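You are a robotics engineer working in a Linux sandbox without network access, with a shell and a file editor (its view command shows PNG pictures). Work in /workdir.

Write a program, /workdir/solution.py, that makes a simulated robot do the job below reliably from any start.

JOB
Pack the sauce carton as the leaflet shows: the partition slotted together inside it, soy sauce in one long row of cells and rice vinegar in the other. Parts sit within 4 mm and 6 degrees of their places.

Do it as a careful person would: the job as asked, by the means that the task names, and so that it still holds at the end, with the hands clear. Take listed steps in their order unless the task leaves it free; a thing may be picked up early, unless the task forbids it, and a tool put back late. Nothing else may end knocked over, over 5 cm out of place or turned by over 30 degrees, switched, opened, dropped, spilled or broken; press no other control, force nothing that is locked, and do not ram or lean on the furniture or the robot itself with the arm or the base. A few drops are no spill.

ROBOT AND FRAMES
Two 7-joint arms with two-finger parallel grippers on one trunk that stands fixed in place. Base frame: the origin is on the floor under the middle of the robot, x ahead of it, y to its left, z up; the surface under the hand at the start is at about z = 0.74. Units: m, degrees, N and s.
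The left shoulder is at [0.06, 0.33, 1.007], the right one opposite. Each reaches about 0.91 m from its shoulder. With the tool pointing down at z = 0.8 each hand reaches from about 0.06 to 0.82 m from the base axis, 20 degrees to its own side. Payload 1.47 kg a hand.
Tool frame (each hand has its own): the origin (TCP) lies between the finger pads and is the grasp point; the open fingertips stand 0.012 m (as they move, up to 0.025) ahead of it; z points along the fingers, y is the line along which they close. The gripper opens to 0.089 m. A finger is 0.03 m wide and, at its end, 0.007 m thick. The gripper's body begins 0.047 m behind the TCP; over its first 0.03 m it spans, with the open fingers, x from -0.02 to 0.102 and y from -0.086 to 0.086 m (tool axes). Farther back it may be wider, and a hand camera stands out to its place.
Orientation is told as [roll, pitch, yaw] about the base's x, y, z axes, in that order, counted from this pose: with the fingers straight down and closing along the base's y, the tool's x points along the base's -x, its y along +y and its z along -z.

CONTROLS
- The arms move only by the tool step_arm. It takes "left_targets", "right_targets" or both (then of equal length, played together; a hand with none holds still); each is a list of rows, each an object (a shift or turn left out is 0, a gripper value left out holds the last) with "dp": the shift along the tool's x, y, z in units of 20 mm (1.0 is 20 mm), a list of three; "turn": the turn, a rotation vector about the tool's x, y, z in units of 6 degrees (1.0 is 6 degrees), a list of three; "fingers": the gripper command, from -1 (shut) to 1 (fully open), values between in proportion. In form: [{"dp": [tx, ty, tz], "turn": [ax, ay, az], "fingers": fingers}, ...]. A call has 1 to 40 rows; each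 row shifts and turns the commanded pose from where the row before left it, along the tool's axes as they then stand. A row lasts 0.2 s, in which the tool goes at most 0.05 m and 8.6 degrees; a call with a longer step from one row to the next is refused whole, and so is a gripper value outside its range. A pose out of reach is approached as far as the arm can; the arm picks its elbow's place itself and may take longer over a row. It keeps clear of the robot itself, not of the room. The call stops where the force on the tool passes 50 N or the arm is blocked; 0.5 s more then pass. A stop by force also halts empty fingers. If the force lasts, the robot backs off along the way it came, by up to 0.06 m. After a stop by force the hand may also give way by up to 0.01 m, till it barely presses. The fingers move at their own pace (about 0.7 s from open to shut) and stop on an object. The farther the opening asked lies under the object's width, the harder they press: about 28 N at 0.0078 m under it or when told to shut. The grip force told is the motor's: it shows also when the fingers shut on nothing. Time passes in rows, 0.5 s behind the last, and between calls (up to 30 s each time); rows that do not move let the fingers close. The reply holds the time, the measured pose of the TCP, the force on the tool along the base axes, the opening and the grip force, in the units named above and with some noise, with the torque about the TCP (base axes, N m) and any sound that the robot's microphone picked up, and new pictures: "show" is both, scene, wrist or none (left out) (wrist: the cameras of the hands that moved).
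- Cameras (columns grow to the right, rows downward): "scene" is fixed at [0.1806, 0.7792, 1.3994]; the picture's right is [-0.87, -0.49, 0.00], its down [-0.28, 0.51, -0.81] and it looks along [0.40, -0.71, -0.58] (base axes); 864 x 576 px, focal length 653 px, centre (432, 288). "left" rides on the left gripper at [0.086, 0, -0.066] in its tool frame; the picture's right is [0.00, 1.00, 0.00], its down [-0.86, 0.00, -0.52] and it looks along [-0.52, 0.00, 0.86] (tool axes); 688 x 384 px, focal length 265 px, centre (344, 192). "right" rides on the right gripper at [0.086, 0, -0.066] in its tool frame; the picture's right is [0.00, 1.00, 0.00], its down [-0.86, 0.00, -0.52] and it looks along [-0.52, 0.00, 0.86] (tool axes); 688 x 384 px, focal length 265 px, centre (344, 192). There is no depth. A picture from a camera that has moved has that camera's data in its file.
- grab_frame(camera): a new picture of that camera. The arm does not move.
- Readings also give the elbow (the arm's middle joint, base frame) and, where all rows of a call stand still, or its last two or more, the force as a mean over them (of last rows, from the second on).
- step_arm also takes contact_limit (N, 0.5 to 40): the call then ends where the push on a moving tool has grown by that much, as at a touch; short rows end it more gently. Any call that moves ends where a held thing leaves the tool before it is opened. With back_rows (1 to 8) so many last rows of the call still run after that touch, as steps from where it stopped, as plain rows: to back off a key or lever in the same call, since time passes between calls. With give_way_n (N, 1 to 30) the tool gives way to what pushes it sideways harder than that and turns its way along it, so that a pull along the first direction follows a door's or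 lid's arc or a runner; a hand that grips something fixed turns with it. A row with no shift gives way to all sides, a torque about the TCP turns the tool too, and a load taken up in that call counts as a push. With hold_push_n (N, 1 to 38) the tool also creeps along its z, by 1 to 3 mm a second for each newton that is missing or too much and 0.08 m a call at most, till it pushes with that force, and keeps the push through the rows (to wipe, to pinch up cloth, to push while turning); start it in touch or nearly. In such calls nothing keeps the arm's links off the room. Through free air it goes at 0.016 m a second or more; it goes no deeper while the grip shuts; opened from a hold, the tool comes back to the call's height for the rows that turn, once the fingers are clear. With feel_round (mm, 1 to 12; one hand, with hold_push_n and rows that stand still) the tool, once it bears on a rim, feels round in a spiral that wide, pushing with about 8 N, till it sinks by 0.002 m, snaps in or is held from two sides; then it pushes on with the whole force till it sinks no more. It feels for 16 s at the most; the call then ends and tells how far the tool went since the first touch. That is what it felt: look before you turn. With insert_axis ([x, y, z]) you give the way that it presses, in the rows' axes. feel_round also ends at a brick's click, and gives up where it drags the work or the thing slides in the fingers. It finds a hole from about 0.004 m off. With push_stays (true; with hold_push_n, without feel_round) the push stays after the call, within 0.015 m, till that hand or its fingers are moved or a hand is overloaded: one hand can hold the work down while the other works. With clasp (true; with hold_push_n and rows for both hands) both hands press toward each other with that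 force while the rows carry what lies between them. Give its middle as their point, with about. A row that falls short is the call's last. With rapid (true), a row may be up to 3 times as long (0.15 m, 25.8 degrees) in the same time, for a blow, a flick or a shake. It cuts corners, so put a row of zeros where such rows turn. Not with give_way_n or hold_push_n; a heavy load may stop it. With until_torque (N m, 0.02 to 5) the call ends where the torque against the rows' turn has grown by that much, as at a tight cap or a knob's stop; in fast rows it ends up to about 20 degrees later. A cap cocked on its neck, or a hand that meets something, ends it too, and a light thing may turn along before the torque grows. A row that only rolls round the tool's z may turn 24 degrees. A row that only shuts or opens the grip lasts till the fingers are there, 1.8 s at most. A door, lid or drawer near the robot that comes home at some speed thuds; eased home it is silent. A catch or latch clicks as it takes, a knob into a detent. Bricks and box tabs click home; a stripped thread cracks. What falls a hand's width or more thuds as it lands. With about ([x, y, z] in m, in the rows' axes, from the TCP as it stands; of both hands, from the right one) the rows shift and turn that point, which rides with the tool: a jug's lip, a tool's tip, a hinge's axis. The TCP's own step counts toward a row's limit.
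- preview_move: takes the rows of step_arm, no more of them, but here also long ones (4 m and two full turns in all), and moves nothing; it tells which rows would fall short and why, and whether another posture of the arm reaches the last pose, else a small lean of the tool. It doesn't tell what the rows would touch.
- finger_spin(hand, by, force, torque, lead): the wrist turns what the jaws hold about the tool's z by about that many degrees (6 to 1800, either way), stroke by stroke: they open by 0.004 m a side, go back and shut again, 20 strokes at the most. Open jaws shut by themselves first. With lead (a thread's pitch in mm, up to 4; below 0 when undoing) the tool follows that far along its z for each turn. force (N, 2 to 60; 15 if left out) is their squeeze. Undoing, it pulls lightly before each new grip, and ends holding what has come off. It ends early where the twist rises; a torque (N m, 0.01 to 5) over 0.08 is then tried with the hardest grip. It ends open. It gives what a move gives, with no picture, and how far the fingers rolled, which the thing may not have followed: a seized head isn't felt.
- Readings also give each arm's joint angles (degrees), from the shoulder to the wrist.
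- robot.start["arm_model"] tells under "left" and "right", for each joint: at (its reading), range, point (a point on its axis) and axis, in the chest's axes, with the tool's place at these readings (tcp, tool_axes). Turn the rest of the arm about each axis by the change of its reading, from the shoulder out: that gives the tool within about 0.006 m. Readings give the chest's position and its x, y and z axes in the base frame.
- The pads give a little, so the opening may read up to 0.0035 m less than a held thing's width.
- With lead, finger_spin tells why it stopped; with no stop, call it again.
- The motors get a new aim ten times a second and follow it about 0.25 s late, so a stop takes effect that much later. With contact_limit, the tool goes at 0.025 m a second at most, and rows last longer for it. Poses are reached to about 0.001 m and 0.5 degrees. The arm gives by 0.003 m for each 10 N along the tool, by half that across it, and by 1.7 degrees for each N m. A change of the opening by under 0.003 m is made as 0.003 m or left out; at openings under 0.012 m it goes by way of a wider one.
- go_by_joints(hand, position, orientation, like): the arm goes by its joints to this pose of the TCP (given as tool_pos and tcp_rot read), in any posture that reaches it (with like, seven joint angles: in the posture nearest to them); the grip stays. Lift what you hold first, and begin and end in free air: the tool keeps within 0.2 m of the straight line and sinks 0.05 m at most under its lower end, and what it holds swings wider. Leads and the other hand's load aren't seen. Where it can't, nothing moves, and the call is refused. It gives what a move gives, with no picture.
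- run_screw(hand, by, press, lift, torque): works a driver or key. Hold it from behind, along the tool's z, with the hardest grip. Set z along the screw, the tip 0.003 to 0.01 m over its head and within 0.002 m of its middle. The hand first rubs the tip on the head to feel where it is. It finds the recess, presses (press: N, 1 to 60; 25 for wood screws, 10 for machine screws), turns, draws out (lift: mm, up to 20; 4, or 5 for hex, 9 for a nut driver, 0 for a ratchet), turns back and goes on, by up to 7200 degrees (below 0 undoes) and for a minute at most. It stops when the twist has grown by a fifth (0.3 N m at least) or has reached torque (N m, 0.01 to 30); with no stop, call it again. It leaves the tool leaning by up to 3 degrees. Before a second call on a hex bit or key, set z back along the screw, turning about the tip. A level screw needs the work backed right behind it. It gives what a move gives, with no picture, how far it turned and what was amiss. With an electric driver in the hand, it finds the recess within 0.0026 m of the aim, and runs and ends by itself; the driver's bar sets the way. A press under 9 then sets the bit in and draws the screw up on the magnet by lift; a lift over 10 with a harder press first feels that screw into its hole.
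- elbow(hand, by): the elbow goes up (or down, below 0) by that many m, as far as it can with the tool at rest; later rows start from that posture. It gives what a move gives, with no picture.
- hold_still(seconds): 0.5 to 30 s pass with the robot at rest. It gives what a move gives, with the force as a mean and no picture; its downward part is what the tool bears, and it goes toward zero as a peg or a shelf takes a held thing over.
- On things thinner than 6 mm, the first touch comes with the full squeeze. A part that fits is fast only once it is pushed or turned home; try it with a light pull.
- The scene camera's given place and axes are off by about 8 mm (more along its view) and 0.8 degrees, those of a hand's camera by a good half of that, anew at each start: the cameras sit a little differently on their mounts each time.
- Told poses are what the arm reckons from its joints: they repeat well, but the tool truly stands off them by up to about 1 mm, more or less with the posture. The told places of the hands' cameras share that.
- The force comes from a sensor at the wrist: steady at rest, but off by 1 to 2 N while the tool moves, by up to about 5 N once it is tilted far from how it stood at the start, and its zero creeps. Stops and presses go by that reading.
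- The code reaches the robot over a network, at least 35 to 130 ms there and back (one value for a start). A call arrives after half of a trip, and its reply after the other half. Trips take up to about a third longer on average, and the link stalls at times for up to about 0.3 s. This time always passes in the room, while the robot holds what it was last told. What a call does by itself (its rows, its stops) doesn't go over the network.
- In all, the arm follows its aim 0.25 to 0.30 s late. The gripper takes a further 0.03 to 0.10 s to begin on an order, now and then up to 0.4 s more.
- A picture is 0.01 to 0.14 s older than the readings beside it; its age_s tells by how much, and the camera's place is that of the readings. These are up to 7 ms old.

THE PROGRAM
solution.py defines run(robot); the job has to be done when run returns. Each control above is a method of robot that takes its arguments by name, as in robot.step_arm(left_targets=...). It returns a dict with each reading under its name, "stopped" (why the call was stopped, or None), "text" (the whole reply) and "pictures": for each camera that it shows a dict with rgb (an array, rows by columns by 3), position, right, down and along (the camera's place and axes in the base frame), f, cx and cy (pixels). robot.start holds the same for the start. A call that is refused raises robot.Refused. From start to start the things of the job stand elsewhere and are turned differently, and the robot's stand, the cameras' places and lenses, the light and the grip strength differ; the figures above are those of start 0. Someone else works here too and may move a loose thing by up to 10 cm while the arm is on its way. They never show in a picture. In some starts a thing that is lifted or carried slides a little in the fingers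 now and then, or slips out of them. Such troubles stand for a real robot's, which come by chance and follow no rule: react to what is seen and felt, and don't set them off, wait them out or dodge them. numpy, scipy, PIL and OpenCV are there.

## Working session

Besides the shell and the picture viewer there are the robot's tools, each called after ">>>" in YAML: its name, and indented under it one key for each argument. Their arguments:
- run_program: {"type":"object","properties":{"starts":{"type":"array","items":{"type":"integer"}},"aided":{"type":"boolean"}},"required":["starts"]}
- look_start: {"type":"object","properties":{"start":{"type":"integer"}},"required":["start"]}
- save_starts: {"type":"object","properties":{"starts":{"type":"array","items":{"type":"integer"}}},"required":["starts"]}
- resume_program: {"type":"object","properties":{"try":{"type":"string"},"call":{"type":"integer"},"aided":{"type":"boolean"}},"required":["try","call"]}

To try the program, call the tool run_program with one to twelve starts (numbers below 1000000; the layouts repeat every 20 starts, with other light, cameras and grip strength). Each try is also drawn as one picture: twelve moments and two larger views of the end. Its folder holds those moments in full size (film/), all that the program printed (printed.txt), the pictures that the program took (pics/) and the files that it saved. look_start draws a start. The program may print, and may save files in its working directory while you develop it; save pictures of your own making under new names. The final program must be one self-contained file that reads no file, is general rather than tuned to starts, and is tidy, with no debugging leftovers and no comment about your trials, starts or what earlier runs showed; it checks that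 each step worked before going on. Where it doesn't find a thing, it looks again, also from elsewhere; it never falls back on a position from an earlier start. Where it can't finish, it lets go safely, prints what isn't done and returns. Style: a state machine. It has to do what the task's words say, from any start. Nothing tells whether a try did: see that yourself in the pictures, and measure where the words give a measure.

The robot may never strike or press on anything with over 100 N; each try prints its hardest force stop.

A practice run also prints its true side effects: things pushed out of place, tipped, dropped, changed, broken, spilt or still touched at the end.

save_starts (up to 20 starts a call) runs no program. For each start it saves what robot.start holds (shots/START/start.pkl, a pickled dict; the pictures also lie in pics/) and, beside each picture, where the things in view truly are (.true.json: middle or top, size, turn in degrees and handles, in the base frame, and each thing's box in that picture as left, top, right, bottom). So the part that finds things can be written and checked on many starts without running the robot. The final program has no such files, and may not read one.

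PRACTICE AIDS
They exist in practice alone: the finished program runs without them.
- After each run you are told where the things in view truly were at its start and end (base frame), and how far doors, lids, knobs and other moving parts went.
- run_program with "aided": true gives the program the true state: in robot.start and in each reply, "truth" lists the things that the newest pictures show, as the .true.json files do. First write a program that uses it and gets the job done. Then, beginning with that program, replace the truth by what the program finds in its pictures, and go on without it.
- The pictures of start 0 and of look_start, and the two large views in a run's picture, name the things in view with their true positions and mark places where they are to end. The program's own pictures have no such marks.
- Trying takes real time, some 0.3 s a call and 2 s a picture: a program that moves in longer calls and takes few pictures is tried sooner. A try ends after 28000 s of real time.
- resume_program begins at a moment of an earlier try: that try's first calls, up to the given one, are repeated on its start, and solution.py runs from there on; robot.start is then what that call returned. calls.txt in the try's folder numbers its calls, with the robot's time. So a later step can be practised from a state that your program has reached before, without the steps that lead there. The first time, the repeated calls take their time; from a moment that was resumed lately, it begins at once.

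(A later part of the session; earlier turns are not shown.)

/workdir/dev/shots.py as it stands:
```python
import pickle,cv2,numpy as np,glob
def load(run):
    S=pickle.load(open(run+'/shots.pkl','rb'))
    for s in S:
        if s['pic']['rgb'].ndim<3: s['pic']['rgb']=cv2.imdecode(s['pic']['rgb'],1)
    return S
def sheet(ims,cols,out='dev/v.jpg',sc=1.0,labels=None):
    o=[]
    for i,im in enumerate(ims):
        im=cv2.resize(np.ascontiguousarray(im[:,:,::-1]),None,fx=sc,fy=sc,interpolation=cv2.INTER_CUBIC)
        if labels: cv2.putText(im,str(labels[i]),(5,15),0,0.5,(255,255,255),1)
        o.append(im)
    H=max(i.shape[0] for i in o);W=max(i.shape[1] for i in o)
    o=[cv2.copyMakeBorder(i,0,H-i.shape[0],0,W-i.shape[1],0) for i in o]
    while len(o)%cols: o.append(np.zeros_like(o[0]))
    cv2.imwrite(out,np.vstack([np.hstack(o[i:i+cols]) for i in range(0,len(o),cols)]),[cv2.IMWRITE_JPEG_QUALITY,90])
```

```bash
cd /workdir; cat dev/src/f_packer.py
```

```text
# ----------------------------------------------------------------------------------
# The state machine
# ----------------------------------------------------------------------------------
class State(Enum):
    SET_OUT = auto()        # both arms to their rest poses
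    SURVEY = auto()         # look over the table; find the carton, the holder and the leaflet
    EXAMINE = auto()        # look closer, calibrate the cameras, take stock of the parts
    CHOOSE = auto()         # plan the next step of the leaflet
    PULL_CARTON = auto()    # slide the empty carton into reach
    STRAIGHTEN = auto()     # push a crooked strip straight
    SEEK = auto()           # look for parts that have fallen
    GATHER = auto()         # take up a fallen strip
    HAND_OVER = auto()      # pass it to the other hand, which takes it by its top edge
    PICK = auto()
    CARRY = auto()
    INSERT = auto()
    RELEASE = auto()
    CHECK = auto()          # see that the part is in its place
    RECOVER = auto()        # get clear after a setback
    INSPECT = auto()        # look over the full carton
    FINISH = auto()         # let go of anything held, and clear the hands
    DONE = auto()


# Rounds of table points to look at, each with the wrist's wind. A later round is made
# only while something is missing.
SURVEY_ROUNDS = [
    (180, {"right": [(0.45, -0.50), (0.79, -0.38), (0.62, -0.10), (0.44, -0.20)],
           "left": [(0.45, 0.43), (0.70, 0.40), (0.77, 0.08), (0.46, 0.06)]}),
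    (215, {"right": [(0.42, -0.28), (0.68, -0.60), (0.76, -0.12)], "left": [(0.44, 0.24), (0.74, 0.42), (0.64, -0.06)]}),
    (140, {"right": [(0.44, -0.58), (0.66, -0.30), (0.60, 0.06)], "left": [(0.46, 0.54), (0.68, 0.24), (0.46, 0.04)]}),
]
CARTON_VIEWS = [(75, 12, 0.27), (180, 20, 0.25), (285, 12, 0.27)]     # wind, pitch, distance
SPARE_VIEWS = [(120, 25, 0.29), (240, 25, 0.29), (180, 35, 0.31)]
HOLDER_VIEWS = [[(180, 20, 0.27), (95, 15, 0.25)], [(220, 15, 0.22), (130, 15, 0.22)], [(260, 10, 0.20), (160, 25, 0.22)]]
RING = (60, 120, 180, 240, 300)         # winds for looking at something from all sides
RETRY_SHIFTS = (0, 0.002, -0.002, 0.004, -0.004)    # along a strip, for each try to put it down
SLOT_PLAY = 12                          # mm that the top of a strip may lean out of its slot
PLACE_TOLERANCE = 0.0035
TURN_TOLERANCE = 4.5
MAX_SETBACKS = 25


class Packer:
    def __init__(self, robot):
        self.robot = robot
        self.arms = [Arm(robot, "left"), Arm(robot, "right")]
        self.arm = self.arms[0]     # the one at work; the other one rests
        self.world = World()
        self.views = []
        self.rounds = 0             # of looking, since anything was last moved
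        self.setbacks = 0
        self.job = None
        self.grip = None
        self.rescue = None
        self.rescues_tried = 0      # since a part was last packed
        self.pushes_tried = 0       # likewise
        self.lost_at = None         # where a part last left the hand
        self.blocked = 0            # times that the held part has failed to go in
        self.faults = []

    def run(self):
        state = State.SET_OUT
        while state is not State.DONE:
            if self.setbacks > MAX_SETBACKS + 3:
                state = State.FINISH
            try:
                state = getattr(self, state.name.lower())()
            except (Setback, self.robot.Refused) as setback:
                print(f"{state.name}: {setback}")
                self.setbacks += 1
                state = State.RECOVER

    # ---- Moving and looking --------------------------------------------------------
    def load(self, arm):
        """The grip or the rescue whose part this arm holds, if any."""
        if self.grip and arm is self.job.arm:
            return self.grip
        return self.rescue if self.rescue and arm is self.rescue.arm and self.rescue.is_held() else None

    def travel(self, arm, goal, opening=None):
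        laden = self.load(arm)
        balls = laden_balls(laden.part, laden.held) if laden else gripper_balls(max(arm.opening, opening or 0))
        path = route(self.world, arm, arm.aim, goal, balls, SLIDE_ROOM if laden else 0.0)
        if not path:
            raise Setback(f"the {arm.side} arm has no free way")
        # Down among the bottles the hand goes by feel, in case something is not where it is thought to be.
        depth = TABLE + BOTTLE_HEIGHT + 0.005 - lowest(moved_balls(goal.frame, balls))
        above = highest(arm, goal, min([arm.aim, *path][-2].p[2], goal.p[2] + depth))
        arm.go(*path[:-1], above, opening=opening)
        if not same_pose(above, goal) and arm.go(goal, touch=8):
            raise Setback(f"the {arm.side} hand met something on its way down")
        arm.raise_elbow()

    def rest(self, arm):
        self.travel(arm, arm.rest_pose(arm.aim.pitch if self.load(arm) else 0.0))

    def use(self, arm):
        if arm is not self.arm:
            self.rest(self.arm)
        self.arm = arm

    def look_at(self, arm, target, ways):
        """Pictures of the target, in those of the ways (wind, pitch, distance) that the arm can take."""
        views = []
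        for pose in filter(None, (viewpoint(self.world, arm, target, *way) for way in ways)):
            self.use(arm)
            self.travel(arm, pose, FULL_OPENING)
            views.append(arm.look())
        return views

    def free_arms(self):
        """The arms that hold nothing, the one at work first."""
        arms = [arm for arm in self.arms if not self.load(arm)]
        return sorted(arms, key=lambda arm: arm is not self.arm)

    def hulls(self, *without):
        """What may hide things, the part in the hand included."""
        held = Part(self.grip.part.kind, self.job.arm.tool @ self.grip.held).hulls() if self.grip else []
        return self.world.without(*without).hulls() + held

    def refit_carton(self, views, window, support=0.6):
        """Place the carton anew, in those directions that the pictures fix well; False
        if it is not within `window` mm of where it was."""
        before = self.world.carton
        fit = fit_outline(views, RIM, before, self.hulls(), (window, window, window / 2))
        if fit.seen >= 12 and fit.support > support:
            change = before.inverse() @ fit.frame
            self.world.move_carton(nudged(before, np.array([*change.p[:2] * 1000, change.yaw]) * (fit.doubt < 0.5)))
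        return fit.seen < 12 or fit.support > support

    def refit_holder(self, views, window):
        """Place the holder anew, and the strips in it along with it."""
        world = self.world
        fit = fit_outline(views, HOLDER_TOP, world.holder, self.hulls(), (window, window, window / 2))
        if fit.seen >= 12 and fit.support > 0.4:
            for part in world.loose(*STRIP_LENGTH):
                part.frame = part.frame if part.fallen else fit.frame @ world.holder.inverse() @ part.frame
            world.holder = fit.frame

    def check_bystanders(self, view):
        """A setback if the picture shows bare table where a loose bottle should stand."""
        for part in self.world.loose(*SAUCES):
            core = part.frame.to_world([[0, 0, z] for z in np.arange(0.02, 0.14, 0.01)])
            if (colour_at([view], "table", core, self.hulls(part)) or 0) > 0.6:
                raise Setback(f"a {NAMES[part.kind]} has moved")

    def needs(self, *kinds):
        """How many parts of these kinds are neither packed, nor held, nor found."""
        held = self.grip is not None and self.grip.part.kind in kinds
        return sum(seat.kind in kinds for seat in self.world.open_seats()) - len(self.world.loose(*kinds)) - held

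    def strips_to_go(self):
        return any(seat.kind in STRIP_LENGTH for seat in self.world.open_seats())

    def look_again(self, missing):
        if self.rounds < len(SURVEY_ROUNDS):
            return State.SURVEY
        self.faults.append(missing)
        return State.FINISH

    # ---- Finding the things --------------------------------------------------------
    def set_out(self):
        for arm in self.arms:
            arm.straighten()
        return State.SURVEY

    def survey(self):
        world = self.world
        if self.rounds == 0:
            self.views = []
        wind, points = SURVEY_ROUNDS[self.rounds]
        for arm in self.free_arms():
            for point in points[arm.side]:
                self.views += self.look_at(arm, at_height(point, TABLE), [(wind, 31, 0.47)])
        self.rounds += 1
        holder = find_box(self.views, HOLDER, HOLDER_TOP)
        if not holder and self.strips_to_go():
            return self.look_again("the strip holder was not found")
        world.holder = holder or world.holder
        contents = [world.carton.to_local(hull) for part in world.packed() for hull in part.hulls()]
        carton = find_box(self.views, CARTON, RIM, contents, world.holder)
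        if not carton:
            return self.look_again("the carton was not found")
        world.move_carton(carton)
        world.leaflet = find_leaflet(self.views) or world.leaflet
        return State.EXAMINE

    def examine(self):
        world, close = self.world, []
        for arm in self.free_arms():
            nearest_to_holder = arm is min(self.arms, key=lambda arm: gap(arm.shoulder, world.holder.p))
            views = []
            if not arm.calibrated or not close:
                views += self.look_at(arm, world.carton.p + CARTON[2] * UP, CARTON_VIEWS)
            if self.strips_to_go() and nearest_to_holder:
                views += self.look_at(arm, world.holder.p + STRIP_HEIGHT * UP, HOLDER_VIEWS[self.rounds - 1])
            if not arm.calibrated:
                views += self.calibrate(arm, views)
            close += views
        if not self.refit_carton(close, 16, 0.4):
            return self.look_again("the carton was not found")
        if self.grip:
            return State.CARRY
        self.take_stock(self.views + close, close)
        may_have_fallen = self.lost_at is not None or self.rounds > 1
        return State.SEEK if self.needs(*STRIP_LENGTH) or self.needs(*SAUCES) and may_have_fallen else State.CHOOSE

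    def calibrate(self, arm, close):
        """Calibrate a hand's camera; returns the pictures that it took in addition."""
        world, more = self.world, []
        for ways in ([], SPARE_VIEWS):
            more += self.look_at(arm, world.carton.p + CARTON[2] * UP, ways)
            views = [view for view in self.views if view.side == arm.side] + close + more
            mount = calibrate(views, [(RIM, world.carton), (HOLDER_TOP, world.holder)], self.hulls())
            if mount:
                arm.mount, arm.calibrated = mount, True
                return more
        raise Setback(f"the {arm.side} camera does not see enough of the carton")

    def take_stock(self, views, close):
        world = self.world
        world.parts = world.packed() if len(world.packed()) > 1 else []     # by itself, the long strip may have tipped
        world.leaflet = find_leaflet(views) or world.leaflet
        world.bare = find_bare_table(views)
        for seat in world.open_seats():
            if seat.kind == world.open_seats()[0].kind:
                frame = sight(close, Part(seat.kind, seat.frame(world.carton)), self.hulls(), 3)
                world.parts += [Part(seat.kind, frame, seat)] if frame else []
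        for part in (part for part in world.packed() if part.kind == "short"):
            fit = fit_outline(close, STRIP_TOP["short"], part.seat.frame(world.carton), self.hulls(part), (0, 4, 20))
            part.frame = fit.frame if fit.support > 0.5 else part.frame
        if self.strips_to_go():
            self.refit_holder(close, 16)
            fillings = [[sight_slot(close, holder, *slot, 3 if self.rounds == 1 else SLOT_PLAY) for slot in HOLDER_SLOTS]
                        for holder in (world.holder, world.holder @ upright(ORIGIN, 180))]
            world.parts += max(([part for part in filling if part] for filling in fillings), key=len)
        hulls = self.hulls()
        for kind in SAUCES:
            found = [part for part in find_standing(views, kind, hulls)
                     if all(gap(part.frame.p, other.frame.p) > 0.02 for other in world.packed() if not other.is_strip)]
            world.parts += found[:self.needs(kind)]

    # ---- Choosing ------------------------------------------------------------------
    def choose(self):
        world = self.world
        if not world.open_seats():
            return State.INSPECT
        self.rescue = plan_rescue(world, self.arms, self.rescues_tried // 2)
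        if self.rescue:
            return State.GATHER
        if (self.needs(*STRIP_LENGTH) or self.needs(*SAUCES) and self.rounds) and self.rounds < len(SURVEY_ROUNDS):
            return State.SURVEY
        if not world.packed() and not seats_in_reach(world, self.arms, world.carton, 0.006):
            return State.PULL_CARTON
        self.job = plan_packing(world, self.arms)
        if self.pushes_tried < 4 and not (self.job and self.job.part.fallen) and plan_straightening(world, self.arms):
            return State.STRAIGHTEN
        if not self.job:
            kind = world.open_seats()[0].kind
            return self.look_again(f"the next {NAMES[kind]} " + ("is out of reach" if world.loose(kind) else "was not found"))
        return State.PICK

    def pull_carton(self):
        """Hook the shut fingers behind a wall and draw the carton along."""
        plan = plan_pull(self.world, self.arms)
        return self.push(*plan) if plan else self.look_again("the carton is out of reach")

    def straighten(self):
        self.pushes_tried += 1
        return self.push(*plan_straightening(self.world, self.arms))

    def push(self, arm, pose, shift):
        """Come down into the carton with the fingers shut, and push along the shift."""
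        self.use(arm)
        self.rounds = 0
        self.travel(arm, pose.shifted(LOOK_RISE * UP), 0.0)
        before = self.world.carton
        if not self.refit_carton([arm.look()], 8) or gap(before.p, self.world.carton.p) > 0.005:
            raise Setback("the carton has moved")
        if arm.go(*map(arm.corrected, [pose, pose.shifted(shift)]), touch=8):
            raise Setback("the push in the carton met too much resistance")
        back = pose.shifted(shift - 0.006 * unit(shift))
        arm.go(back, back.shifted(LOOK_RISE * UP), speed=0.08)
        return State.SURVEY

    # ---- Fallen parts --------------------------------------------------------------
    def seek(self):
        """Look from all sides where a part was lost, in later rounds round the carton and the holder."""
        world = self.world
        places = [world.holder.p if self.lost_at is None else self.lost_at, world.carton.p, world.holder.p]
        views = self.views[-8:] + self.look_round(at_height(places[self.rounds - 1], TABLE + 0.05), lambda wind: (wind, -10, 0.32))
        for kind in NAMES:
< truncated lines 294-374 >
...ingers(giver.opening + 0.004 if rescue.pinch else FACE_OPENING)
        back = giver.aim.shifted(-0.012 * giver.tool.R[:, 2])
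        giver.go(back, speed=0.03)
        giver.go(back.shifted(-0.07 * giver.tool.R[:, 2]))
        self.take_on(carry)
        self.rest(giver)
        return State.CARRY

    def take_on(self, carry):
        self.job, self.arm, self.rescue = carry, carry.arm, None
        self.grip, self.blocked = Grip(carry.part, carry.held, carry.arm.look()), 0

    def give_up_rescue(self):
        """Put a strip that is in the fingers back where it lay, and let go of it."""
        rescue, self.rescue = self.rescue, None
        arm, taker = rescue.arm, rescue.carry.arm
        if rescue.meeting and gap(taker.tool.p, rescue.meeting.p) < 0.25:
            if is_holding(taker, CARD) and not rescue.is_held():
                return self.take_on(rescue.carry)
            taker.set_fingers(0.030)
            taker.go(taker.aim.shifted(-0.08 * taker.tool.R[:, 2]), taker.rest_pose())
        if not rescue.is_held():
            self.lost_at = arm.tool.p
        elif arm.miss(rescue.way_in()[-1]) > 0.01:
            self.travel(arm, rescue.way_in()[-1].shifted(rescue.way_out()))
            arm.go(rescue.way_in()[-1], touch=3)
        arm.set_fingers(rescue.opening)

    def note(self, frame, score):
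        pass

    # ---- Handling one part ---------------------------------------------------------
    def pick(self):
        job, world = self.job, self.world
        arm, part = job.arm, job.part
        self.use(arm)
        self.rounds = 0
        self.travel(arm, job.pick.shifted(LOOK_RISE * UP), jaw_width(part, job.held))
        view = arm.look()
        self.locate(part, view)
        self.check_bystanders(view)
        pick = min(hand_poses(arm, part, job.held, part.frame), key=job.pick.turn_to)
        if not is_free(world.without(part), arm, pick, 0.04, arm.opening, 0.0):
            raise Setback(f"the {NAMES[part.kind]} can't be taken as planned")
        arm.settle(pick.shifted(0.04 * UP))
        if arm.go(arm.corrected(pick), touch=6):
            raise Setback(f"the hand met something on its way down to the {NAMES[part.kind]}")
        arm.set_fingers(0.0)
        view = arm.look()
        if not self.is_holding():
            raise Setback(f"the fingers missed the {NAMES[part.kind]}")
        part.frame = pick.frame @ job.held
        off = arm.tool.p - pick.p
        hand = replace(pick, p=arm.tool.p - (off @ pick.frame.R[:, 1]) * pick.frame.R[:, 1], pitch=arm.pose.pitch)
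        self.grip, self.blocked = Grip(part, hand.frame.inverse() @ part.frame, view), 0
        world.parts.remove(part)
        arm.go(arm.aim.shifted(LIFT * UP), speed=0.05)
        return State.CARRY

    def locate(self, part, view):
        """Place the part anew from the picture taken just over it."""
        if part.fallen:
            frame, score = Body(part.kind).refine([EdgeView(view)], part.frame, [0.1, 4, 2, 3, 0.1, 0.1])
            self.note(frame, score)
            frame = frame if score > 0.15 else None
        elif part.is_strip and box_distance(part.frame.p[None], self.world.holder, HOLDER)[0] < 0:
            self.refit_holder([view], 5)
            frame = sight([view], part, self.hulls(part), SLOT_PLAY)
            if frame and gap(frame.p, part.frame.p) > 0.003:    # it leans in its slot; the fingers will right it
                frame = part.frame
        else:
            frame = sight([view], part, self.hulls(part), 10 if part.is_strip else 18)
        if not frame:
            raise Setback(f"the {NAMES[part.kind]} is not where it was")
        part.frame = frame

    def is_holding(self):
        return is_holding(self.job.arm, grip_width(self.job.part, self.job.held))

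    def follow_part(self):
        """Take a picture and see how the part sits in the fingers. One that hangs badly
        is taken back to where it stood, to be gripped anew."""
        job, grip = self.job, self.grip
        view = job.arm.look()
        if not self.is_holding():
            raise Setback(f"the {NAMES[grip.part.kind]} has slipped out")
        if not grip.part.fallen and not (grip.follow(view) and abs(grip.tilt) < 4 and grip.slide < 0.02):
            self.turn_back()
        return view

    def turn_back(self):
        if self.job.seat:
            self.job.seat, self.job.target, self.blocked = None, self.grip.part.frame, 0

    def placing(self):
        """The hand's pose that puts the held part in its place, as things stand now."""
        job, grip = self.job, self.grip
        if job.seat:
            job.target = job.seat.frame(self.world.carton)
        poses = placings(self.world, job.arm, grip.part, grip.held, job.target, job.seat)
        if not poses:
            raise Setback(f"the {NAMES[grip.part.kind]} can't be put in its place")
        if gap(job.arm.aim.p, poses[0].p) < 0.015:
            return min(poses, key=job.arm.aim.turn_to)
        return poses[0]

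    def carry(self):
        job, arm = self.job, self.job.arm
        self.use(arm)
        self.follow_part()
        seat, hover = job.seat, self.placing().shifted(hover_rise(job.part, job.seat) * UP)
        self.travel(arm, highest(arm, hover, hover.p[2] + SLIDE_ROOM))
        view = self.follow_part()
        if seat and not self.refit_carton([view], 6):
            self.rounds = 0
            self.setbacks += 1
            return State.SURVEY
        return State.INSERT if job.seat is seat else State.CARRY

    def insert(self):
        """Lower the part until it touches. If that is too early, go up and aim anew."""
        job, grip, arm = self.job, self.grip, self.job.arm
        part, place = grip.part, self.placing()
        hover = place.shifted(hover_rise(part, job.seat) * UP)
        lower = {"long": self.lower_long, "short": self.lower_short}.get(part.kind, self.lower) if job.seat else self.lower
        if lower(place, hover.shifted(-0.008 * UP)):
            return State.RELEASE
        self.blocked += 1
        arm.go(arm.aim.at_height(hover.p[2]), speed=0.05)
        if self.blocked == len(RETRY_SHIFTS):
            self.blocked = 0
            raise Setback(f"the {NAMES[part.kind]} does not go down into its place")
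        return State.CARRY

    def feel_down(self, place, *path):
        """Go along the path until something touches; how high over its place that leaves the hand."""
        arm = self.job.arm
        arm.go(*map(arm.corrected, path), touch=2.5 if self.grip.part.is_strip else 4.0)
        return arm.tool.p[2] - place.p[2]

    def lower(self, place, above):
        """Straight down. The touch may come a little early, if the part has slid in the fingers."""
        part = self.grip.part
        shift = RETRY_SHIFTS[self.blocked] * heading(place.yaw) if part.is_strip else ORIGIN
        self.job.arm.settle(above.shifted(shift))
        height = self.feel_down(place, place.shifted(shift - (0.014 if part.fallen else 0.006) * UP))
        return height < (0.012 if part.is_strip else 0.030)

    def lower_long(self, place, above):
        """The long strip has a millimetre to spare at each end. Dip one end in, bring it
        up against its wall, and only then level the strip."""
        arm, held, rim = self.job.arm, self.grip.held, CARTON[2] - CARD
        seated = place.frame @ held

        def hand(along, rise, tilt):
            return pose_of(seated @ Frame(np.array([along, 0, rise]), turned(pitch=tilt)) @ held.inverse(), place.yaw)

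        arm.settle(hand(-0.005, above.p[2] - place.p[2] + 0.004, 4))
        if self.feel_down(place, hand(-0.005, rim, 4)) > rim + 0.003:
            return False
        arm.go(*map(arm.corrected, [hand(0.003, rim, 4), hand(0.002, rim - 0.002, 3)]), speed=0.02)
        self.world.move_carton(Frame(seated.to_world([0.002, 0, -CARD]), self.world.carton.R))
        return self.feel_down(place, hand(0.002, rim - 0.010, 0), hand(0.002, -0.006, 0)) < 0.012

    def lower_short(self, place, above):
        """Come down beside the crossing, where the short strip's slot straddles the long
        strip and keeps it upright, and slide along to the long strip's slot. It then goes
        down until the fingers meet the long strip."""
        arm, half = self.job.arm, STRIP_HEIGHT / 2
        shift = RETRY_SHIFTS[self.blocked] * heading(place.yaw)
        beside = shift + 0.010 * heading(place.yaw + 90)
        arm.settle(above.shifted(beside))
        height = self.feel_down(place, place.shifted(beside + (half - 0.004) * UP))
        self.heights = [height]
        if height > half + 0.010:
            return False
        arm.settle(place.shifted(beside + (height + 0.003) * UP))
        final = self.feel_down(place, place.shifted(shift + (height + 0.003) * UP), place.shifted(shift - 0.004 * UP))
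        self.heights += [final]
        return final < height - 0.005

    def release(self):
        job, arm, part = self.job, self.job.arm, self.job.part
        if part.kind == "long" and job.seat:
            self.let_stand(arm, part)
        falls = part.kind == "short" and job.seat
        arm.set_fingers(0.016 if falls else jaw_width(part, job.held))
        self.grip = None
        part.frame = job.target
        self.world.parts.append(part)
        arm.go(highest(arm, arm.aim, arm.aim.p[2] + (0.04 if falls else LOOK_RISE)), speed=0.08)
        if falls:
            self.press_home(arm)
        self.lost_at = part.frame.p
        self.setbacks += not job.seat
        return State.CHECK if job.seat else State.SURVEY

    def let_stand(self, arm, part):
        """The long strip stands on its 4 mm edge and tips easily. Ease the fingers open
        round it, and shut them again for as long as it comes to rest against one."""
        standing = upright(at_height((arm.tool @ self.grip.held).p, TABLE + CARD), arm.pose.yaw)

        def offset():
            fit = fit_outline([arm.look()], STRIP_TOP["long"], standing, window=(0, 9, 0))
            return standing.to_local(fit.frame.p)[1] if fit.support > 0.5 else np.nan

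        held_at = offset()
        for attempt in range(14):
            for opening, seconds in ((0.007, 2.0), (0.0125, 1.5)):
                arm.set_fingers(opening)
                arm.wait(seconds)
            first = offset()
            if abs(first - held_at) < 0.0022 and abs(offset() - first) < 0.0004:
                return
            arm.set_fingers(0.0)
            if attempt % 2:
                down = arm.aim
                arm.go(down.shifted(0.004 * UP), speed=0.04)
                arm.go(down.shifted(-0.003 * UP), touch=2.5)
        raise Setback("the long strip does not stand by itself")

    def press_home(self, arm):
        """Press lightly on the crossing, and feel that the short strip is all the way down."""
        arm.set_fingers(0.0)
        above = arm.aim
        flush = above.shifted((PARTITION_TOP - lowest(moved_balls(above.frame, gripper_balls(0.0)))) * UP)
        for force in (3.0, 10.0):
            arm.go(flush.shifted(-0.004 * UP), touch=force)
            proud = self.proud = arm.tool.p[2] - flush.p[2]
            if proud < 0.003:
                break
        arm.go(above, speed=0.08, opening=0.030)
        if proud >= 0.003:
            raise Setback("the short strip does not go all the way down")

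    def check(self):
        part, seat = self.job.part, self.job.seat
        view = self.job.arm.look()
        if not self.refit_carton([view], 8):
            raise Setback("the carton has moved")
        part.frame = seat.frame(self.world.carton)
        frame = sight([view], part, self.hulls(part), 8)
        if not frame:
            raise Setback(f"the {NAMES[part.kind]} does not stand where it was put")
        part.frame = frame
        if self.is_seated(part, seat) or part.kind == "short":
            part.seat, self.rescues_tried, self.pushes_tried = seat, 0, 0
        else:
            print(f"CHECK: the {NAMES[part.kind]} is off its place")
            self.setbacks += 1
        self.check_bystanders(view)
        return State.CHOOSE

    def is_seated(self, part, seat):
        place = seat.frame(self.world.carton)
        turn = abs(wrap(part.frame.yaw - place.yaw, 180)) if part.is_strip else 0.0
        return gap(part.frame.p, place.p) < PLACE_TOLERANCE and turn < TURN_TOLERANCE

    # ---- Setbacks and the end ------------------------------------------------------
    def recover(self):
        arm = self.arm
        arm.wait(1.5)
        self.rounds = 0
        if self.rescue:
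            self.give_up_rescue()
            arm = self.arm
        if self.grip and not self.is_holding():
            self.grip, self.lost_at = None, self.job.arm.tool.p
        if not self.load(arm) and self.job and arm is self.job.arm and arm.read("grasp_force") > 10:
            arm.set_fingers(jaw_width(self.job.part, self.job.held))
        if arm.is_twisted():
            with suppress(Setback):
                arm.go(arm.aim.at_height(1.15), speed=0.08)
            arm.straighten()
        arm.go(highest(arm, arm.aim, 1.0), speed=0.08)
        arm.raise_elbow()
        if not self.grip:
            return State.SURVEY if self.setbacks <= MAX_SETBACKS else State.FINISH
        self.grip.failures += 1
        if self.grip.failures >= 2 or self.setbacks > MAX_SETBACKS:
            self.turn_back()
        return State.CARRY

    def inspect(self):
        world = self.world
        views = self.look_at(self.arm, world.carton.p + STRIP_HEIGHT * UP, [(180, 31, 0.27), (130, 25, 0.27), (230, 25, 0.27)])
        if not self.refit_carton(views, 6):
            raise Setback("the carton has moved")
        self.faults = []
        for part in world.packed():
            frame = sight(views, part, self.hulls(part), 6) or (part.is_strip and part.frame)
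            if not frame or not self.is_seated(Part(part.kind, frame), part.seat):
                self.faults.append(f"a {NAMES[part.kind]} is not seen in its place")
        return State.FINISH

    def finish(self):
        for step in (self.let_go, *(lambda arm=arm: self.rest(arm) for arm in self.arms)):
            try:
                step()
            except (Setback, self.robot.Refused) as setback:
                print(f"FINISH: {setback}")
        left = [NAMES[seat.kind] for seat in self.world.open_seats()]
        self.faults += [f"{left.count(name)} x {name} not packed" for name in NAMES.values() if name in left]
        print("Not done: " + "; ".join(self.faults) if self.faults else "The carton is packed.")
        return State.DONE

    def let_go(self):
        """Set down what is still held, straight below, and open the fingers."""
        if self.grip:
            arm, grip, self.grip = self.job.arm, self.grip, None
            arm.go(arm.aim.shifted((TABLE - (arm.tool @ grip.held).p[2]) * UP), touch=3.0)
            arm.set_fingers(jaw_width(grip.part, grip.held))
            arm.go(highest(arm, arm.aim, 1.0), speed=0.08)


def run(robot):
    Packer(robot).run()
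```

```bash
cd /workdir; sed -n 290,378p dev/src/f_packer.py; cat dev/src/e_grip.py
```

```text
        world = self.world
        places = [world.holder.p if self.lost_at is None else self.lost_at, world.carton.p, world.holder.p]
        views = self.views[-8:] + self.look_round(at_height(places[self.rounds - 1], TABLE + 0.05), lambda wind: (wind, -10, 0.32))
        for kind in NAMES:
            while self.needs(kind) and (part := self.find_fallen(shape_of(kind), views)):
                world.parts.append(part)
        return State.CHOOSE

    def look_round(self, point, way):
        arm = min(self.arms, key=lambda arm: gap(arm.shoulder, point) - 0.1 * arm.sign)
        return self.look_at(arm, point, map(way, RING))

    def find_fallen(self, shape, views):
        """Look closer at whatever looks like a missing part; the first that is one, or None."""
        world = self.world
        for frame in shape.find([EdgeView(view, known_lines(world)) for view in views], world):
            close = self.look_round(frame.to_world(shape.middle), lambda wind: facing(self.arm, frame, wind))
            frame, score = shape.refine([EdgeView(view, known_lines(world)) for view in close or views], frame, [4] * 6)
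            self.note(frame, score)
            part = shape.part_at(frame)
            stands = score > 0.2 and frame.lean < 30 and sight(close, part, self.hulls(), 3)
            if (score > shape.good_score or stands) and shape.is_possible(world, frame.p[None], frame.R[None])[0]:
                return part
        return None

    def gather(self):
        rescue = self.rescue
        arm, part = rescue.arm, rescue.part
        self.use(arm)
        self.rounds, self.job, self.lost_at = 0, None, part.frame.p
        self.rescues_tried += 1
        self.travel(arm, rescue.way_in()[0], rescue.opening)
        if rescue.pinch:
            self.pinch()
        else:
            self.reach_in(arm, rescue.way_in()[-1])
        if not rescue.is_held():
            raise Setback(f"the fingers missed the fallen {NAMES[part.kind]}")
        self.world.parts.remove(part)
        if not rescue.meeting:
            self.take_on(rescue.carry)
        if arm.go(arm.aim.shifted(rescue.way_out()), touch=8):
            raise Setback(f"the fallen {NAMES[part.kind]} is caught")
        return State.HAND_OVER if rescue.meeting else State.CARRY

    def reach_in(self, arm, pose):
        """Go along the fingers to a grasp of a strip's faces, and shut them."""
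        arm.settle(pose.shifted(-0.04 * pose.frame.R[:, 2]))
        if arm.go(arm.corrected(pose), touch=4) and arm.miss(pose) > 0.008:
            raise Setback("the hand met something on its way to the strip")
        arm.set_fingers(0.0)

    def pinch(self):
        """Come down beside the strip as far as what it lies on, slide one finger into the slot, and shut."""
        rescue, arm, part = self.rescue, self.rescue.arm, self.rescue.part
        frame, score = Face(part.kind).refine([EdgeView(arm.look())], part.frame, [1.5, 0.1, 1.5, 0.1, 1.5, 0.1])
        self.note(frame, score)
        part.frame = frame if score > 0.3 else part.frame
        _, outside, pick = rescue.way_in()
        arm.settle(outside.shifted(0.015 * UP))
        touched = arm.go(arm.corrected(outside.shifted(-0.002 * UP)), touch=3)
        rise = (arm.tool.p[2] - pick.p[2] + 0.001 * touched) * UP
        if rise[2] > 0.006:
            raise Setback("the hand met something on its way down beside the strip")
        arm.settle(outside.shifted(rise))
        arm.go(arm.corrected(outside.toward(pick, 1.2).shifted(rise)), speed=0.02, touch=4)
        arm.set_fingers(0.0)

    def hand_over(self):
        rescue, carry = self.rescue, self.rescue.carry
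        giver, taker = rescue.arm, carry.arm
        self.travel(giver, giver.unwound(pose_of(rescue.meeting @ rescue.held.inverse(), 0)))
        view, strip = giver.look(), giver.tool @ rescue.held
        if not rescue.is_held():
            raise Setback(f"the {NAMES[carry.part.kind]} has slipped out")
        if rescue.pinch:
            frame, score = Face(carry.part.kind).refine([EdgeView(view)], strip, [1.5, 1.5, 1.5, 3, 2, 1])
            self.note(frame, score)
            strip = frame if score > 0.3 else strip
        grasp = taker.unwound(pose_of(strip @ carry.held.inverse(), 0))
        taker.go(grasp.shifted(-0.12 * grasp.frame.R[:, 2]), grasp.shifted(-0.06 * grasp.frame.R[:, 2]), opening=0.030)
        self.reach_in(taker, grasp)
        if not is_holding(taker, CARD):
            raise Setback(f"the {taker.side} hand missed the {NAMES[carry.part.kind]}")
        giver.set_fingers(giver.opening + 0.004 if rescue.pinch else FACE_OPENING)
        back = giver.aim.shifted(-0.012 * giver.tool.R[:, 2])
        giver.go(back, speed=0.03)
        giver.go(back.shifted(-0.07 * giver.tool.R[:, 2]))
        self.take_on(carry)
# ----------------------------------------------------------------------------------
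# Following a part in the hand
# ----------------------------------------------------------------------------------
def surface_lines(part, toward):
    """Lines of points on a part, in its own frame, that a camera on the side `toward`
    sees: along a strip's top edge, or up a bottle and over its cap."""
    if part.is_strip:
        half = STRIP_LENGTH[part.kind] / 2
        return np.array([[[x, y, STRIP_HEIGHT] for x in np.arange(-half, half, 0.0007)] for y in (-0.001, 0, 0.001)])
    side = [(np.interp(z, *BOTTLE_PROFILE.T), z) for z in np.arange(0.002, BOTTLE_HEIGHT, 0.001)]
    top = [(r, BOTTLE_HEIGHT) for r in np.arange(CAP_RADIUS, -CAP_RADIUS - 0.002, -0.001)]
    return np.array([[r * heading(bearing(toward) + turn * np.sign(r)) + z * UP for r, z in side + top]
                     for turn in (-30, -15, 0, 15, 30)])


class Grip:
    """A part in a hand; `held` is its frame in the tool frame. A slide in the fingers
    shows against the picture that was taken when they shut."""

    def __init__(self, part, held, view):
        self.part, self.held, self.first = part, held, held
        self.slide = self.tilt = 0.0
        self.failures = 0
        lines = surface_lines(part, held.R[0])
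        self.lines = held.to_world(lines)
        pixels = view.project(view.tool.to_world(self.lines))
        inside = ((pixels > 4) & (pixels < np.array(view.rgb.shape[1::-1]) - 5)).all(axis=-1)
        way = unit(view.mount.p - self.lines)
        rays = self.lines[..., None, :] + np.arange(0.004, 0.13, 0.006)[:, None] * way[..., None, :]
        hidden = Part(part.kind, held).distance(rays.reshape(-1, 3)).reshape(rays.shape[:-1]).min(axis=-1) < 0.0005
        self.seen = inside & ~hidden
        self.looks = self.sample(view, self.lines[None])[0]

    def sample(self, view, placed):
        """The changes of colour along the lines, as a unit vector for each placing of them."""
        pixels = view.project(view.tool.to_world(placed)).astype(np.float32)
        values = cv2.remap(view.log_colour, pixels.reshape(len(pixels), -1, 2), None, cv2.INTER_LINEAR)
        values = values.reshape(*pixels.shape[:-1], 3)
        steps = np.tanh((values[:, :, 2:] - values[:, :, :-2]) / 0.3) * (self.seen[:, 2:] & self.seen[:, :-2])[..., None]
        return unit(steps.reshape(len(steps), -1))

    def move(self, shift, drop, tilt):
        """A slide in the fingers: sideways and down in mm, and a tilt between the pads."""
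        down = -self.first.R[:, 2]
        return Frame((shift * np.cross([0, 1, 0], down) + drop * down) / 1000, turned(pitch=tilt))

    def best_slide(self, view, ranges):
        """The slide within the ranges that explains the picture best, and how well."""
        tried = np.array(list(itertools.product(*ranges)))
        scores = np.concatenate([self.sample(view, np.array([self.move(*slide).to_world(self.lines) for slide in batch]))
                                 @ self.looks for batch in np.array_split(tried, len(tried) // 100 + 1)])
        best = np.argmax(scores - np.abs(tried) @ [0.01, 0.002, 0.01])
        return tried[best], scores[best]

    def follow(self, view):
        """Update `held` from a new picture. False if the part can't be made out in it."""
        if self.part.is_strip:
            searches = [(np.arange(-3, 3.1, 0.5), np.arange(-3, 14.1, 0.5), np.arange(-3, 3.1, 0.5)),
                        (np.arange(-4, 4.1, 1.0), np.arange(-6, 30.1, 1.0), np.arange(-15, 15.1, 0.75))]
        else:
            searches = [([0.0], np.arange(-2, 34.1, 1.0), np.arange(-8, 8.1, 0.5))]
        slide, score = None, 0.0
        for ranges in searches:
            if score < 0.85:
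                rough, _ = self.best_slide(view, ranges)
                fine = [value + np.linspace(-0.5, 0.5, 7) * (len(tried) > 1) for value, tried in zip(rough, ranges)]
                slide, score = max((slide, score), self.best_slide(view, fine), key=lambda found: found[1])
        self.score = score
        if score > 0.45:
            self.held, self.slide, self.tilt = self.move(*slide) @ self.first, slide[1] / 1000, slide[2]
        return score > 0.45
```

```bash
cd /workdir; cat dev/src/d_view.py dev/env.py
```

```text
# ----------------------------------------------------------------------------------
# Pictures
# ----------------------------------------------------------------------------------
def ramp(values, zero, one):
    return np.clip((values - zero) / (one - zero), 0, 1)


def pick_pixels(image, pixels, outside=0.0):
    """The image's values at these (column, row) places, of any array shape."""
    flat = pixels.reshape(-1, 2)
    values = ndimage.map_coordinates(image, flat[:, ::-1].T, order=1, cval=outside)
    return values.reshape(pixels.shape[:-1])


def cut(hull, levels):
    """Points that span the piece of a convex hull that lies over a plane, given how
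    far over it each of its points is."""
    over = levels > 0
    shares = levels[over, None] / (levels[over, None] - levels[~over])
    crossings = hull[over, None] + shares[..., None] * (hull[~over] - hull[over, None])
    return np.vstack([hull[over], crossings.reshape(-1, 3)])


def told_camera(picture):
    axes = np.column_stack([picture["right"], picture["down"], picture["along"]])
    return Frame(np.array(picture["position"], float), Rotation.from_matrix(axes).as_matrix())


class View:
    """A picture of a hand's camera; `mount` is the camera's frame in the tool frame."""

    def __init__(self, picture, tool, opening, mount, side):
        self.rgb, self.tool, self.opening, self.mount, self.side = picture["rgb"], tool, opening, mount, side
        self.focal, self.centre = picture["f"], np.array([picture["cx"], picture["cy"]]) - 0.5

    @property
    def camera(self):
        return self.tool @ self.mount

    def project(self, points):
        local = self.camera.to_local(points)
        return self.centre + self.focal * local[..., :2] / np.maximum(local[..., 2:], 0.01)

    @cached_property
    def cues(self):
        """Per pixel: brightness in three senses, and how well it fits each known colour."""
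        rgb = self.rgb.astype(np.float32) / 255
        hue, saturation, value = cv2.split(cv2.cvtColor(cv2.GaussianBlur(rgb, (0, 0), 0.8), cv2.COLOR_RGB2HSV))
        hue = wrap(hue - 90) + 90
        lit = ramp(value, 0.08, 0.14)
        table = ramp(hue, 75, 100) * ramp(hue, 210, 190) * ramp(saturation, 0.08, 0.14) * lit
        return {
            "grey": rgb.mean(axis=2),
            "tan": rgb[..., 0],
            "warm": rgb[..., 0] - 0.8 * rgb[..., 2],
            "table": table,
            "card": ramp(hue, 12, 20) * ramp(hue, 52, 44) * ramp(saturation, 0.15, 0.24)
                    * ramp(saturation, 0.72, 0.60) * lit,
            "soy": ramp(np.abs(hue), 22, 14) * ramp(saturation, 0.28, 0.40) * lit,
            "vinegar": ramp(np.abs(hue - 51), 17, 11) * ramp(saturation + 0.02 * np.minimum(hue - 48, 4), 0.40, 0.50) * lit,
            "paper": ramp(saturation, 0.22, 0.14) * ramp(value, 0.25, 0.35),
        }

    @cached_property
    def log_colour(self):
        return np.log(cv2.GaussianBlur(self.rgb.astype(np.float32), (0, 0), 1.0) + 12)

    def free_sight(self, hulls=(), height=TABLE):
        """1 where a point at this height is hidden neither by the gripper nor by one of
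        the hulls (the corners of convex things), else 0."""
        mask = np.ones(self.rgb.shape[:2], np.float32)
        for *centre, radius in moved_balls(self.tool, gripper_balls(self.opening)):
            depth = self.camera.to_local(centre)[2]
            if depth > 1.5 * radius:
                pixel = self.project(np.array(centre)).astype(int)
                cv2.circle(mask, tuple(pixel), int(1.3 * self.focal * radius / depth), 0, -1)
        for hull in hulls:
            hull = cut(hull, hull[:, 2] - height - 0.003)
            hull = cut(hull, self.camera.to_local(hull)[:, 2] - 0.02)
            if len(hull):
                cv2.fillConvexPoly(mask, cv2.convexHull(self.project(hull).astype(np.int32)), 0)
        return cv2.erode(mask, np.ones((7, 7)), borderType=cv2.BORDER_CONSTANT, borderValue=0)


# ----------------------------------------------------------------------------------
# Fitting the outline of a known shape to pictures
# ----------------------------------------------------------------------------------
@dataclass(frozen=True, eq=False)
class Outline:
    """Short pieces of line on a thing, in its own frame, anticlockwise from above.

    With a width, each is the middle of a band that is brighter in `cue` than what lies
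    beside it (or, if `rough`, more patterned); without, an edge that is brighter inside.
    """
    points: np.ndarray
    steps: np.ndarray
    cue: str
    width: float = 0.0
    rough: bool = False


def outline_through(corners, spacing, closed=True, **looks):
    corners = np.array(corners, float)
    points, steps = [], []
    for a, b in list(zip(corners, np.roll(corners, -1, axis=0)))[:None if closed else -1]:
        count = max(1, round(np.linalg.norm(b - a) / spacing))
        points += [a + (k + 0.5) / count * (b - a) for k in range(count)]
        steps += [(b - a) / count] * count
    return Outline(np.array(points), np.array(steps), **looks)


def rectangle(length, width, z):
    return [(x * length / 2, y * width / 2, z) for x, y in ((1, 1), (-1, 1), (-1, -1), (1, -1))]


RIM = outline_through(rectangle(*CARTON[:2] - CARD, CARTON[2]), 0.009, cue="tan", width=CARD)
HOLDER_TOP = outline_through(rectangle(*HOLDER), 0.012, cue="warm")
CAP_TOP = outline_through([CAP_RADIUS * heading(a) + BOTTLE_HEIGHT * UP for a in range(0, 360, 15)], 1, cue="warm")
LEAFLET_EDGE = outline_through([(x * LEAFLET[0] / 2, up * LEAFLET[1], up * LEAFLET[2])
                                for x, up in ((1, 1), (-1, 1), (-1, 0), (1, 0))], 0.02, cue="grey")
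STRIP_TOP = {kind: outline_through([(x * length / 2, 0, STRIP_HEIGHT) for x in (-1, 1)], 0.011, closed=False,
                                   cue="tan", width=0.9 * CARD, rough=True)
             for kind, length in STRIP_LENGTH.items()}


class Scan:
    """How well one picture shows the outline at each sideways offset from where a
    frame puts it: one row of `response` for each visible piece."""

    STEP = 0.5

    def __init__(self, view, outline, frame, sight, reach):
        points, steps = frame.to_world(outline.points), outline.steps @ frame.R.T
        pixels = view.project(points)
        along = view.project(points + steps / 2) - view.project(points - steps / 2)
        seen = (pick_pixels(sight, pixels) > 0.5) & (view.camera.to_local(points)[:, 2] > 0.03)
        self.view, self.points, self.pixels = view, outline.points[seen], pixels[seen]
        self.normals = unit(along[seen]) @ np.array([[0.0, 1.0], [-1.0, 0.0]])
        outer = points[seen] + outline.width / 2 * unit(np.cross(steps[seen], UP))
        half = np.abs(self.across(view.project(outer) - self.pixels))[:, None]
        self.offsets = np.arange(-reach, reach + 0.1, self.STEP)
        spread = np.linspace(-0.45, 0.45, 13 if outline.rough else 5)[:, None] * along[seen, None]

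        def profile(offsets):
            places = self.pixels[:, None, None] + spread[:, None] + offsets[..., None, None] * self.normals[:, None, None]
            values = pick_pixels(view.cues[outline.cue], places)
            return np.abs(values[:, :, 3:] - values[:, :, :-3]).mean(axis=2) if outline.rough else values.mean(axis=2)

        def fall(offsets):
            return np.maximum(profile(offsets - 0.8) - profile(offsets + 0.8), 0)

        def rise(offsets):
            return np.maximum(profile(offsets + 0.8) - profile(offsets - 0.8), 0)

        if outline.rough:
            inside = sum(profile(self.offsets + k * half) for k in (-0.6, 0, 0.6)) / 3
            beside = np.maximum(*(profile(self.offsets + k * (1.5 * half + 1)) for k in (-1, 1)))
            strength = np.maximum(inside - beside, 0)
        elif outline.width:
            strength = np.sqrt(rise(self.offsets - half) * fall(self.offsets + half))
        else:
            strength = fall(self.offsets + half)
        self.response = strength / (0.06 * np.median(view.cues["grey"][::8, ::8]))

    def across(self, shifts):
        return (shifts * self.normals).sum(axis=-1)

    def offsets_at(self, frame):
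        return self.across(self.view.project(frame.to_world(self.points)) - self.pixels)

    def peaks(self):
        """The best offset of each piece, and a weight that is 0 where nothing shows."""
        rows = np.arange(len(self.response))
        best = np.clip(self.response.argmax(axis=1), 1, len(self.offsets) - 2)
        left, top, right = (self.response[rows, best + k] for k in (-1, 0, 1))
        shift = (right - left) / np.maximum(2 * (2 * top - left - right), 1e-9)
        weights = ramp(top, 0.4, 1.2) * (top >= np.maximum(left, right))
        return self.offsets[best] + self.STEP * np.clip(shift, -1, 1), weights


def nudged(frame, change):
    """An upright frame moved by (x, y) in mm along its own axes, and turned by degrees."""
    return frame @ upright([change[0] / 1000, change[1] / 1000, 0], change[2])


@dataclass
class Fit:
    frame: Frame
    seen: int           # pieces of the outline in sight
    support: float      # the share of them that the pictures bear out
    doubt: np.ndarray   # how loosely that fixes x, y (mm) and yaw (degrees)


def fit_outline(views, outline, frame, hulls=(), window=(6, 6, 3)):
    """Place an upright thing near `frame`, within the window (mm, mm, degrees)."""
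    height = frame.to_world(outline.points)[:, 2].min()
    sights = [view.free_sight(hulls, height) for view in views]
    window = np.array(window, float)

    def scans(reach):
        found = [Scan(view, outline, frame, sight, reach) for view, sight in zip(views, sights)]
        return [scan for scan in found if len(scan.points)]

    def slopes(scan):
        return np.column_stack([scan.offsets_at(nudged(frame, step)) for step in np.eye(3)])

    near = scans(0.0)
    if not near:
        return Fit(frame, 0, 0.0, np.full(3, np.inf))
    gains = np.vstack([slopes(scan) for scan in near])
    counts = np.clip(np.ceil(window * np.abs(gains).max(axis=0) / 1.5), 0, 9 if window.all() else 25).astype(int)
    tried = np.array(list(itertools.product(*(np.arange(-n, n + 1) * w / max(n, 1) for n, w in zip(counts, window)))))
    reach = min(np.ceil(np.abs(gains @ tried.T).max()) + 1, 45)
    response = np.tanh(np.vstack([scan.response for scan in scans(reach)]) / 1.5)
    response = ndimage.maximum_filter1d(response, 3, axis=1)
    columns = np.clip(np.rint((gains @ tried.T + reach) / Scan.STEP), 0, response.shape[1] - 1).astype(int)
    scores = np.take_along_axis(response, columns, axis=1).mean(axis=0)
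    frame = nudged(frame, tried[np.argmax(scores - 0.02 * np.linalg.norm(tried / np.maximum(window, 1e-3), axis=1))])

    for reach in (3.5, 2.0):
        near = scans(reach)
        if not near:
            return Fit(frame, 0, 0.0, np.full(3, np.inf))
        gains = np.vstack([slopes(scan) for scan in near])
        offsets, weights = np.hstack([scan.peaks() for scan in near])
        change, trust = np.zeros(3), weights
        for scale in (2.0, 1.0, 0.6, 0.4):
            trust = weights / (1 + ((offsets - gains @ change) / scale) ** 2)
            information = gains.T @ (trust[:, None] * gains) + np.diag(1 / np.maximum(window, 1e-3) ** 2)
            change = np.linalg.solve(information, gains.T @ (trust * offsets))
        frame = nudged(frame, change)
    support = np.mean(weights * (np.abs(offsets - gains @ change) < 1.0))
    return Fit(frame, len(offsets), support, np.sqrt(np.diag(np.linalg.inv(information))))


def calibrate(views, things, hulls):
    """The true mount of a camera, from its views of things (pairs of an outline and a
    rough frame) in several poses; None if these don't show enough."""
    told = views[0].mount

    def unpack(values):
        mount = told @ Frame(values[:3] / 1000, Rotation.from_rotvec(values[3:6], degrees=True).as_matrix())
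        for view in views:
            view.mount = mount
        return [nudged(frame, change) for (_, frame), change in zip(things, values[6:].reshape(-1, 3))]

    def mark(index, view, frame, reach):
        outline = things[index][0]
        scan = Scan(view, outline, frame, view.free_sight(hulls, TABLE + outline.points[0, 2]), reach)
        return index, scan, *scan.peaks()

    def misfit(values):
        frames = unpack(values)
        rows = [weights * (scan.offsets_at(frames[index]) - offsets) for index, scan, offsets, weights in marks]
        return np.concatenate(rows + [0.3 * values[:6] / [5, 5, 5, 0.5, 0.5, 0.5]])

    fits = [(index, view, fit_outline([view], outline, frame, hulls, (16, 16, 3)))
            for (index, (outline, frame)), view in itertools.product(enumerate(things), views)]
    marks = [mark(index, view, fit.frame, 4) for index, view, fit in fits if fit.seen >= 25 and fit.support > 0.4]
    if sum(index == 0 for index, *_ in marks) < 3:
        return None
    values = np.zeros(6 + 3 * len(things))
    for reach in (3, 2):
        values = least_squares(misfit, values, loss="soft_l1", f_scale=0.3).x
        frames = unpack(values)
        marks = [mark(index, scan.view, frames[index], reach) for index, scan, *_ in marks]
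    unpack(least_squares(misfit, values, loss="cauchy", f_scale=0.3).x)
    return views[0].mount


import sys,pickle,json,glob,time,os
sys.path.insert(0,'/workdir/dev')
from shots import *
_parts=sorted(glob.glob('/workdir/dev/src/*.py'))
open('/tmp/built.py','w').write(''.join(open(f).read() for f in _parts))
sys.path.insert(0,'/tmp')
from built import *
np.set_printoptions(suppress=True,linewidth=170)
def tframe(t): return upright(np.array(t['centre'])-t['size'][2]/2*UP,t['yaw'])
def tfind(T,name): return [t for t in T if name in t['name']]
RUNS=['runs/007_start1','runs/007_start2']+[f'runs/014_start{n}' for n in range(103,111)]
KIND={'long partition strip':'long','short partition strip':'short','soy sauce bottle':'soy','rice vinegar bottle':'vinegar'}
def tworld(*Ts):
    W=World()
    for T in Ts:
        for t in T:
            if 'carton' in t['name']: W.carton=tframe(t)
            elif 'holder' in t['name']: W.holder=tframe(t)
            elif 'leaflet' in t['name']: W.leaflet=upright(at_height(t['centre'],TABLE),t['yaw'])@upright([0,-0.0965,0])
            elif not any(np.linalg.norm(p.frame.p-tframe(t).p)<0.01 for p in W.parts): W.parts.append(Part(KIND[t['name']],tframe(t)))
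    return W
def mvec(m): return np.r_[m.p*1e3,Rotation.from_matrix(m.R).as_rotvec(degrees=True)]
def delta(a,b,per=180): return np.r_[a.to_local(b.p)[:2]*1e3,wrap(b.yaw-a.yaw,per)]
def draw(v,items,gamma=0.6):
    im=(np.clip((v.rgb/255.)**gamma,0,1)*255).astype(np.uint8); im=cv2.resize(im,None,fx=2,fy=2,interpolation=cv2.INTER_CUBIC)
    for pts,col in items:
        for u in v.project(pts):
            if np.abs(u).max()<3000: cv2.circle(im,tuple(np.rint(u*2+0.5).astype(int)),1,col,-1)
    return im

NOM=Frame(np.array([0.0863,0,-0.066]),Rotation.from_matrix([[0,-0.8549,-0.5188],[1,0,0],[0,-0.5188,0.8549]]).as_matrix())
def mk(s,m=NOM): return View(s['pic'],Frame(s['p'],s['R']),s['w'],m,s['cam'])
def mounts(run,S=None):
    f='/tmp/mount_'+run.replace('/','_')+'.pkl'
    if not os.path.exists(f):
        S=S or load(run); pre=[s for s in S if s['tag'] in('survey','carton','holder')]; W=tworld(*[s['truth'] for s in pre]); M={}
        for cam in ('left','right'):
            m=calibrate([mk(s) for s in pre if s['cam']==cam],[(RIM,W.carton),(HOLDER_TOP,W.holder)],W.hulls())
            m=m[0] if isinstance(m,tuple) else m; M[cam]=(m.p,m.R)
        pickle.dump(M,open(f,'wb'))
    return {k:Frame(*v) for k,v in pickle.load(open(f,'rb')).items()}

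class Rb: pass
def layout(n):
    rb=Rb(); rb.start=pickle.load(open(f'shots/{n}/start.pkl','rb')); T=[]
    for m in (n%20,n%20+20):
        for f in glob.glob(f'shots/{m}/pics/*.true.json'): T.append(json.load(open(f))['things'])
    return rb,tworld(*T)

def real(run):
    S=load(run); M={c:Frame(*[s for s in S if s['cam']==c][-1]['mount']) for c in('left','right')}
    return S,[mk(s,M[s['cam']]) for s in S]

def after(run):
    """the views of the last survey+examine"""
    S,V=real(run); k=len(S)
    while k and S[k-1]['tag'] in('survey','examine'): k-=1
    return S[k:],V[k:]
def fallen(S):
    T={}
    for s in S:
        for t in s['truth']:
            if t['tilt']>4: T[t['name']+str(np.round(t['centre'],2))]=t
    return list(T.values())
def crop(v,c,items=(),h=150,gamma=0.6):
    im=draw(v,items,gamma); x,y=(v.project(c)*2).astype(int)
    return cv2.copyMakeBorder(im,h,h,h,h,0)[y:y+2*h,x:x+2*h]
def state(run):
    S,V=after(run); T=[t for s in S for t in s['truth']]; F=fallen(S)
    W=tworld([t for t in T if t['tilt']<=4])
    return S,V,W,F
STATES=[f'runs/024_start{n}' for n in range(124,136)]
def crop(v,c,items=(),h=150,gamma=0.6):
    im=draw(v,items,gamma); x,y=np.clip((v.project(c)*2).astype(int),0,[im.shape[1]-1,im.shape[0]-1])
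    return cv2.copyMakeBorder(im,h,h,h,h,0)[y:y+2*h,x:x+2*h]
BOT=['runs/023_start120','runs/023_start121']+[f'runs/033_start{n}' for n in (152,153,154,155,156,157,158,159,160,163)]
def bottle_state(run):
    """Packer with the world as the program would have it before take_stock, the views and the fallen truths"""
    S,V=after(run); k=max(i for i in range(len(S)) if i==0 or S[i]['tag']=='survey' and S[i-1]['tag']=='examine'); S,V=S[k:],V[k:]
    T=[t for s in S for t in s['truth']]; W=tworld([t for t in T if t['tilt']<=4]); c=W.carton; W.parts,parts=[],W.parts; W.move_carton(c)
    for p in parts:
        for seat in SEATS:
            if seat.kind==p.kind and gap(seat.frame(W.carton).p,p.frame.p)<0.007: p.seat=seat; W.parts.append(p)
    pk=Packer.__new__(Packer); rb,_=layout(0); pk.arms=[Arm(rb,'left'),Arm(rb,'right')]; pk.world=W; pk.grip=None; pk.rounds=1; pk.rescue=None
    return pk,V,[v for s,v in zip(S,V) if s['tag']=='examine'],fallen(S)
```

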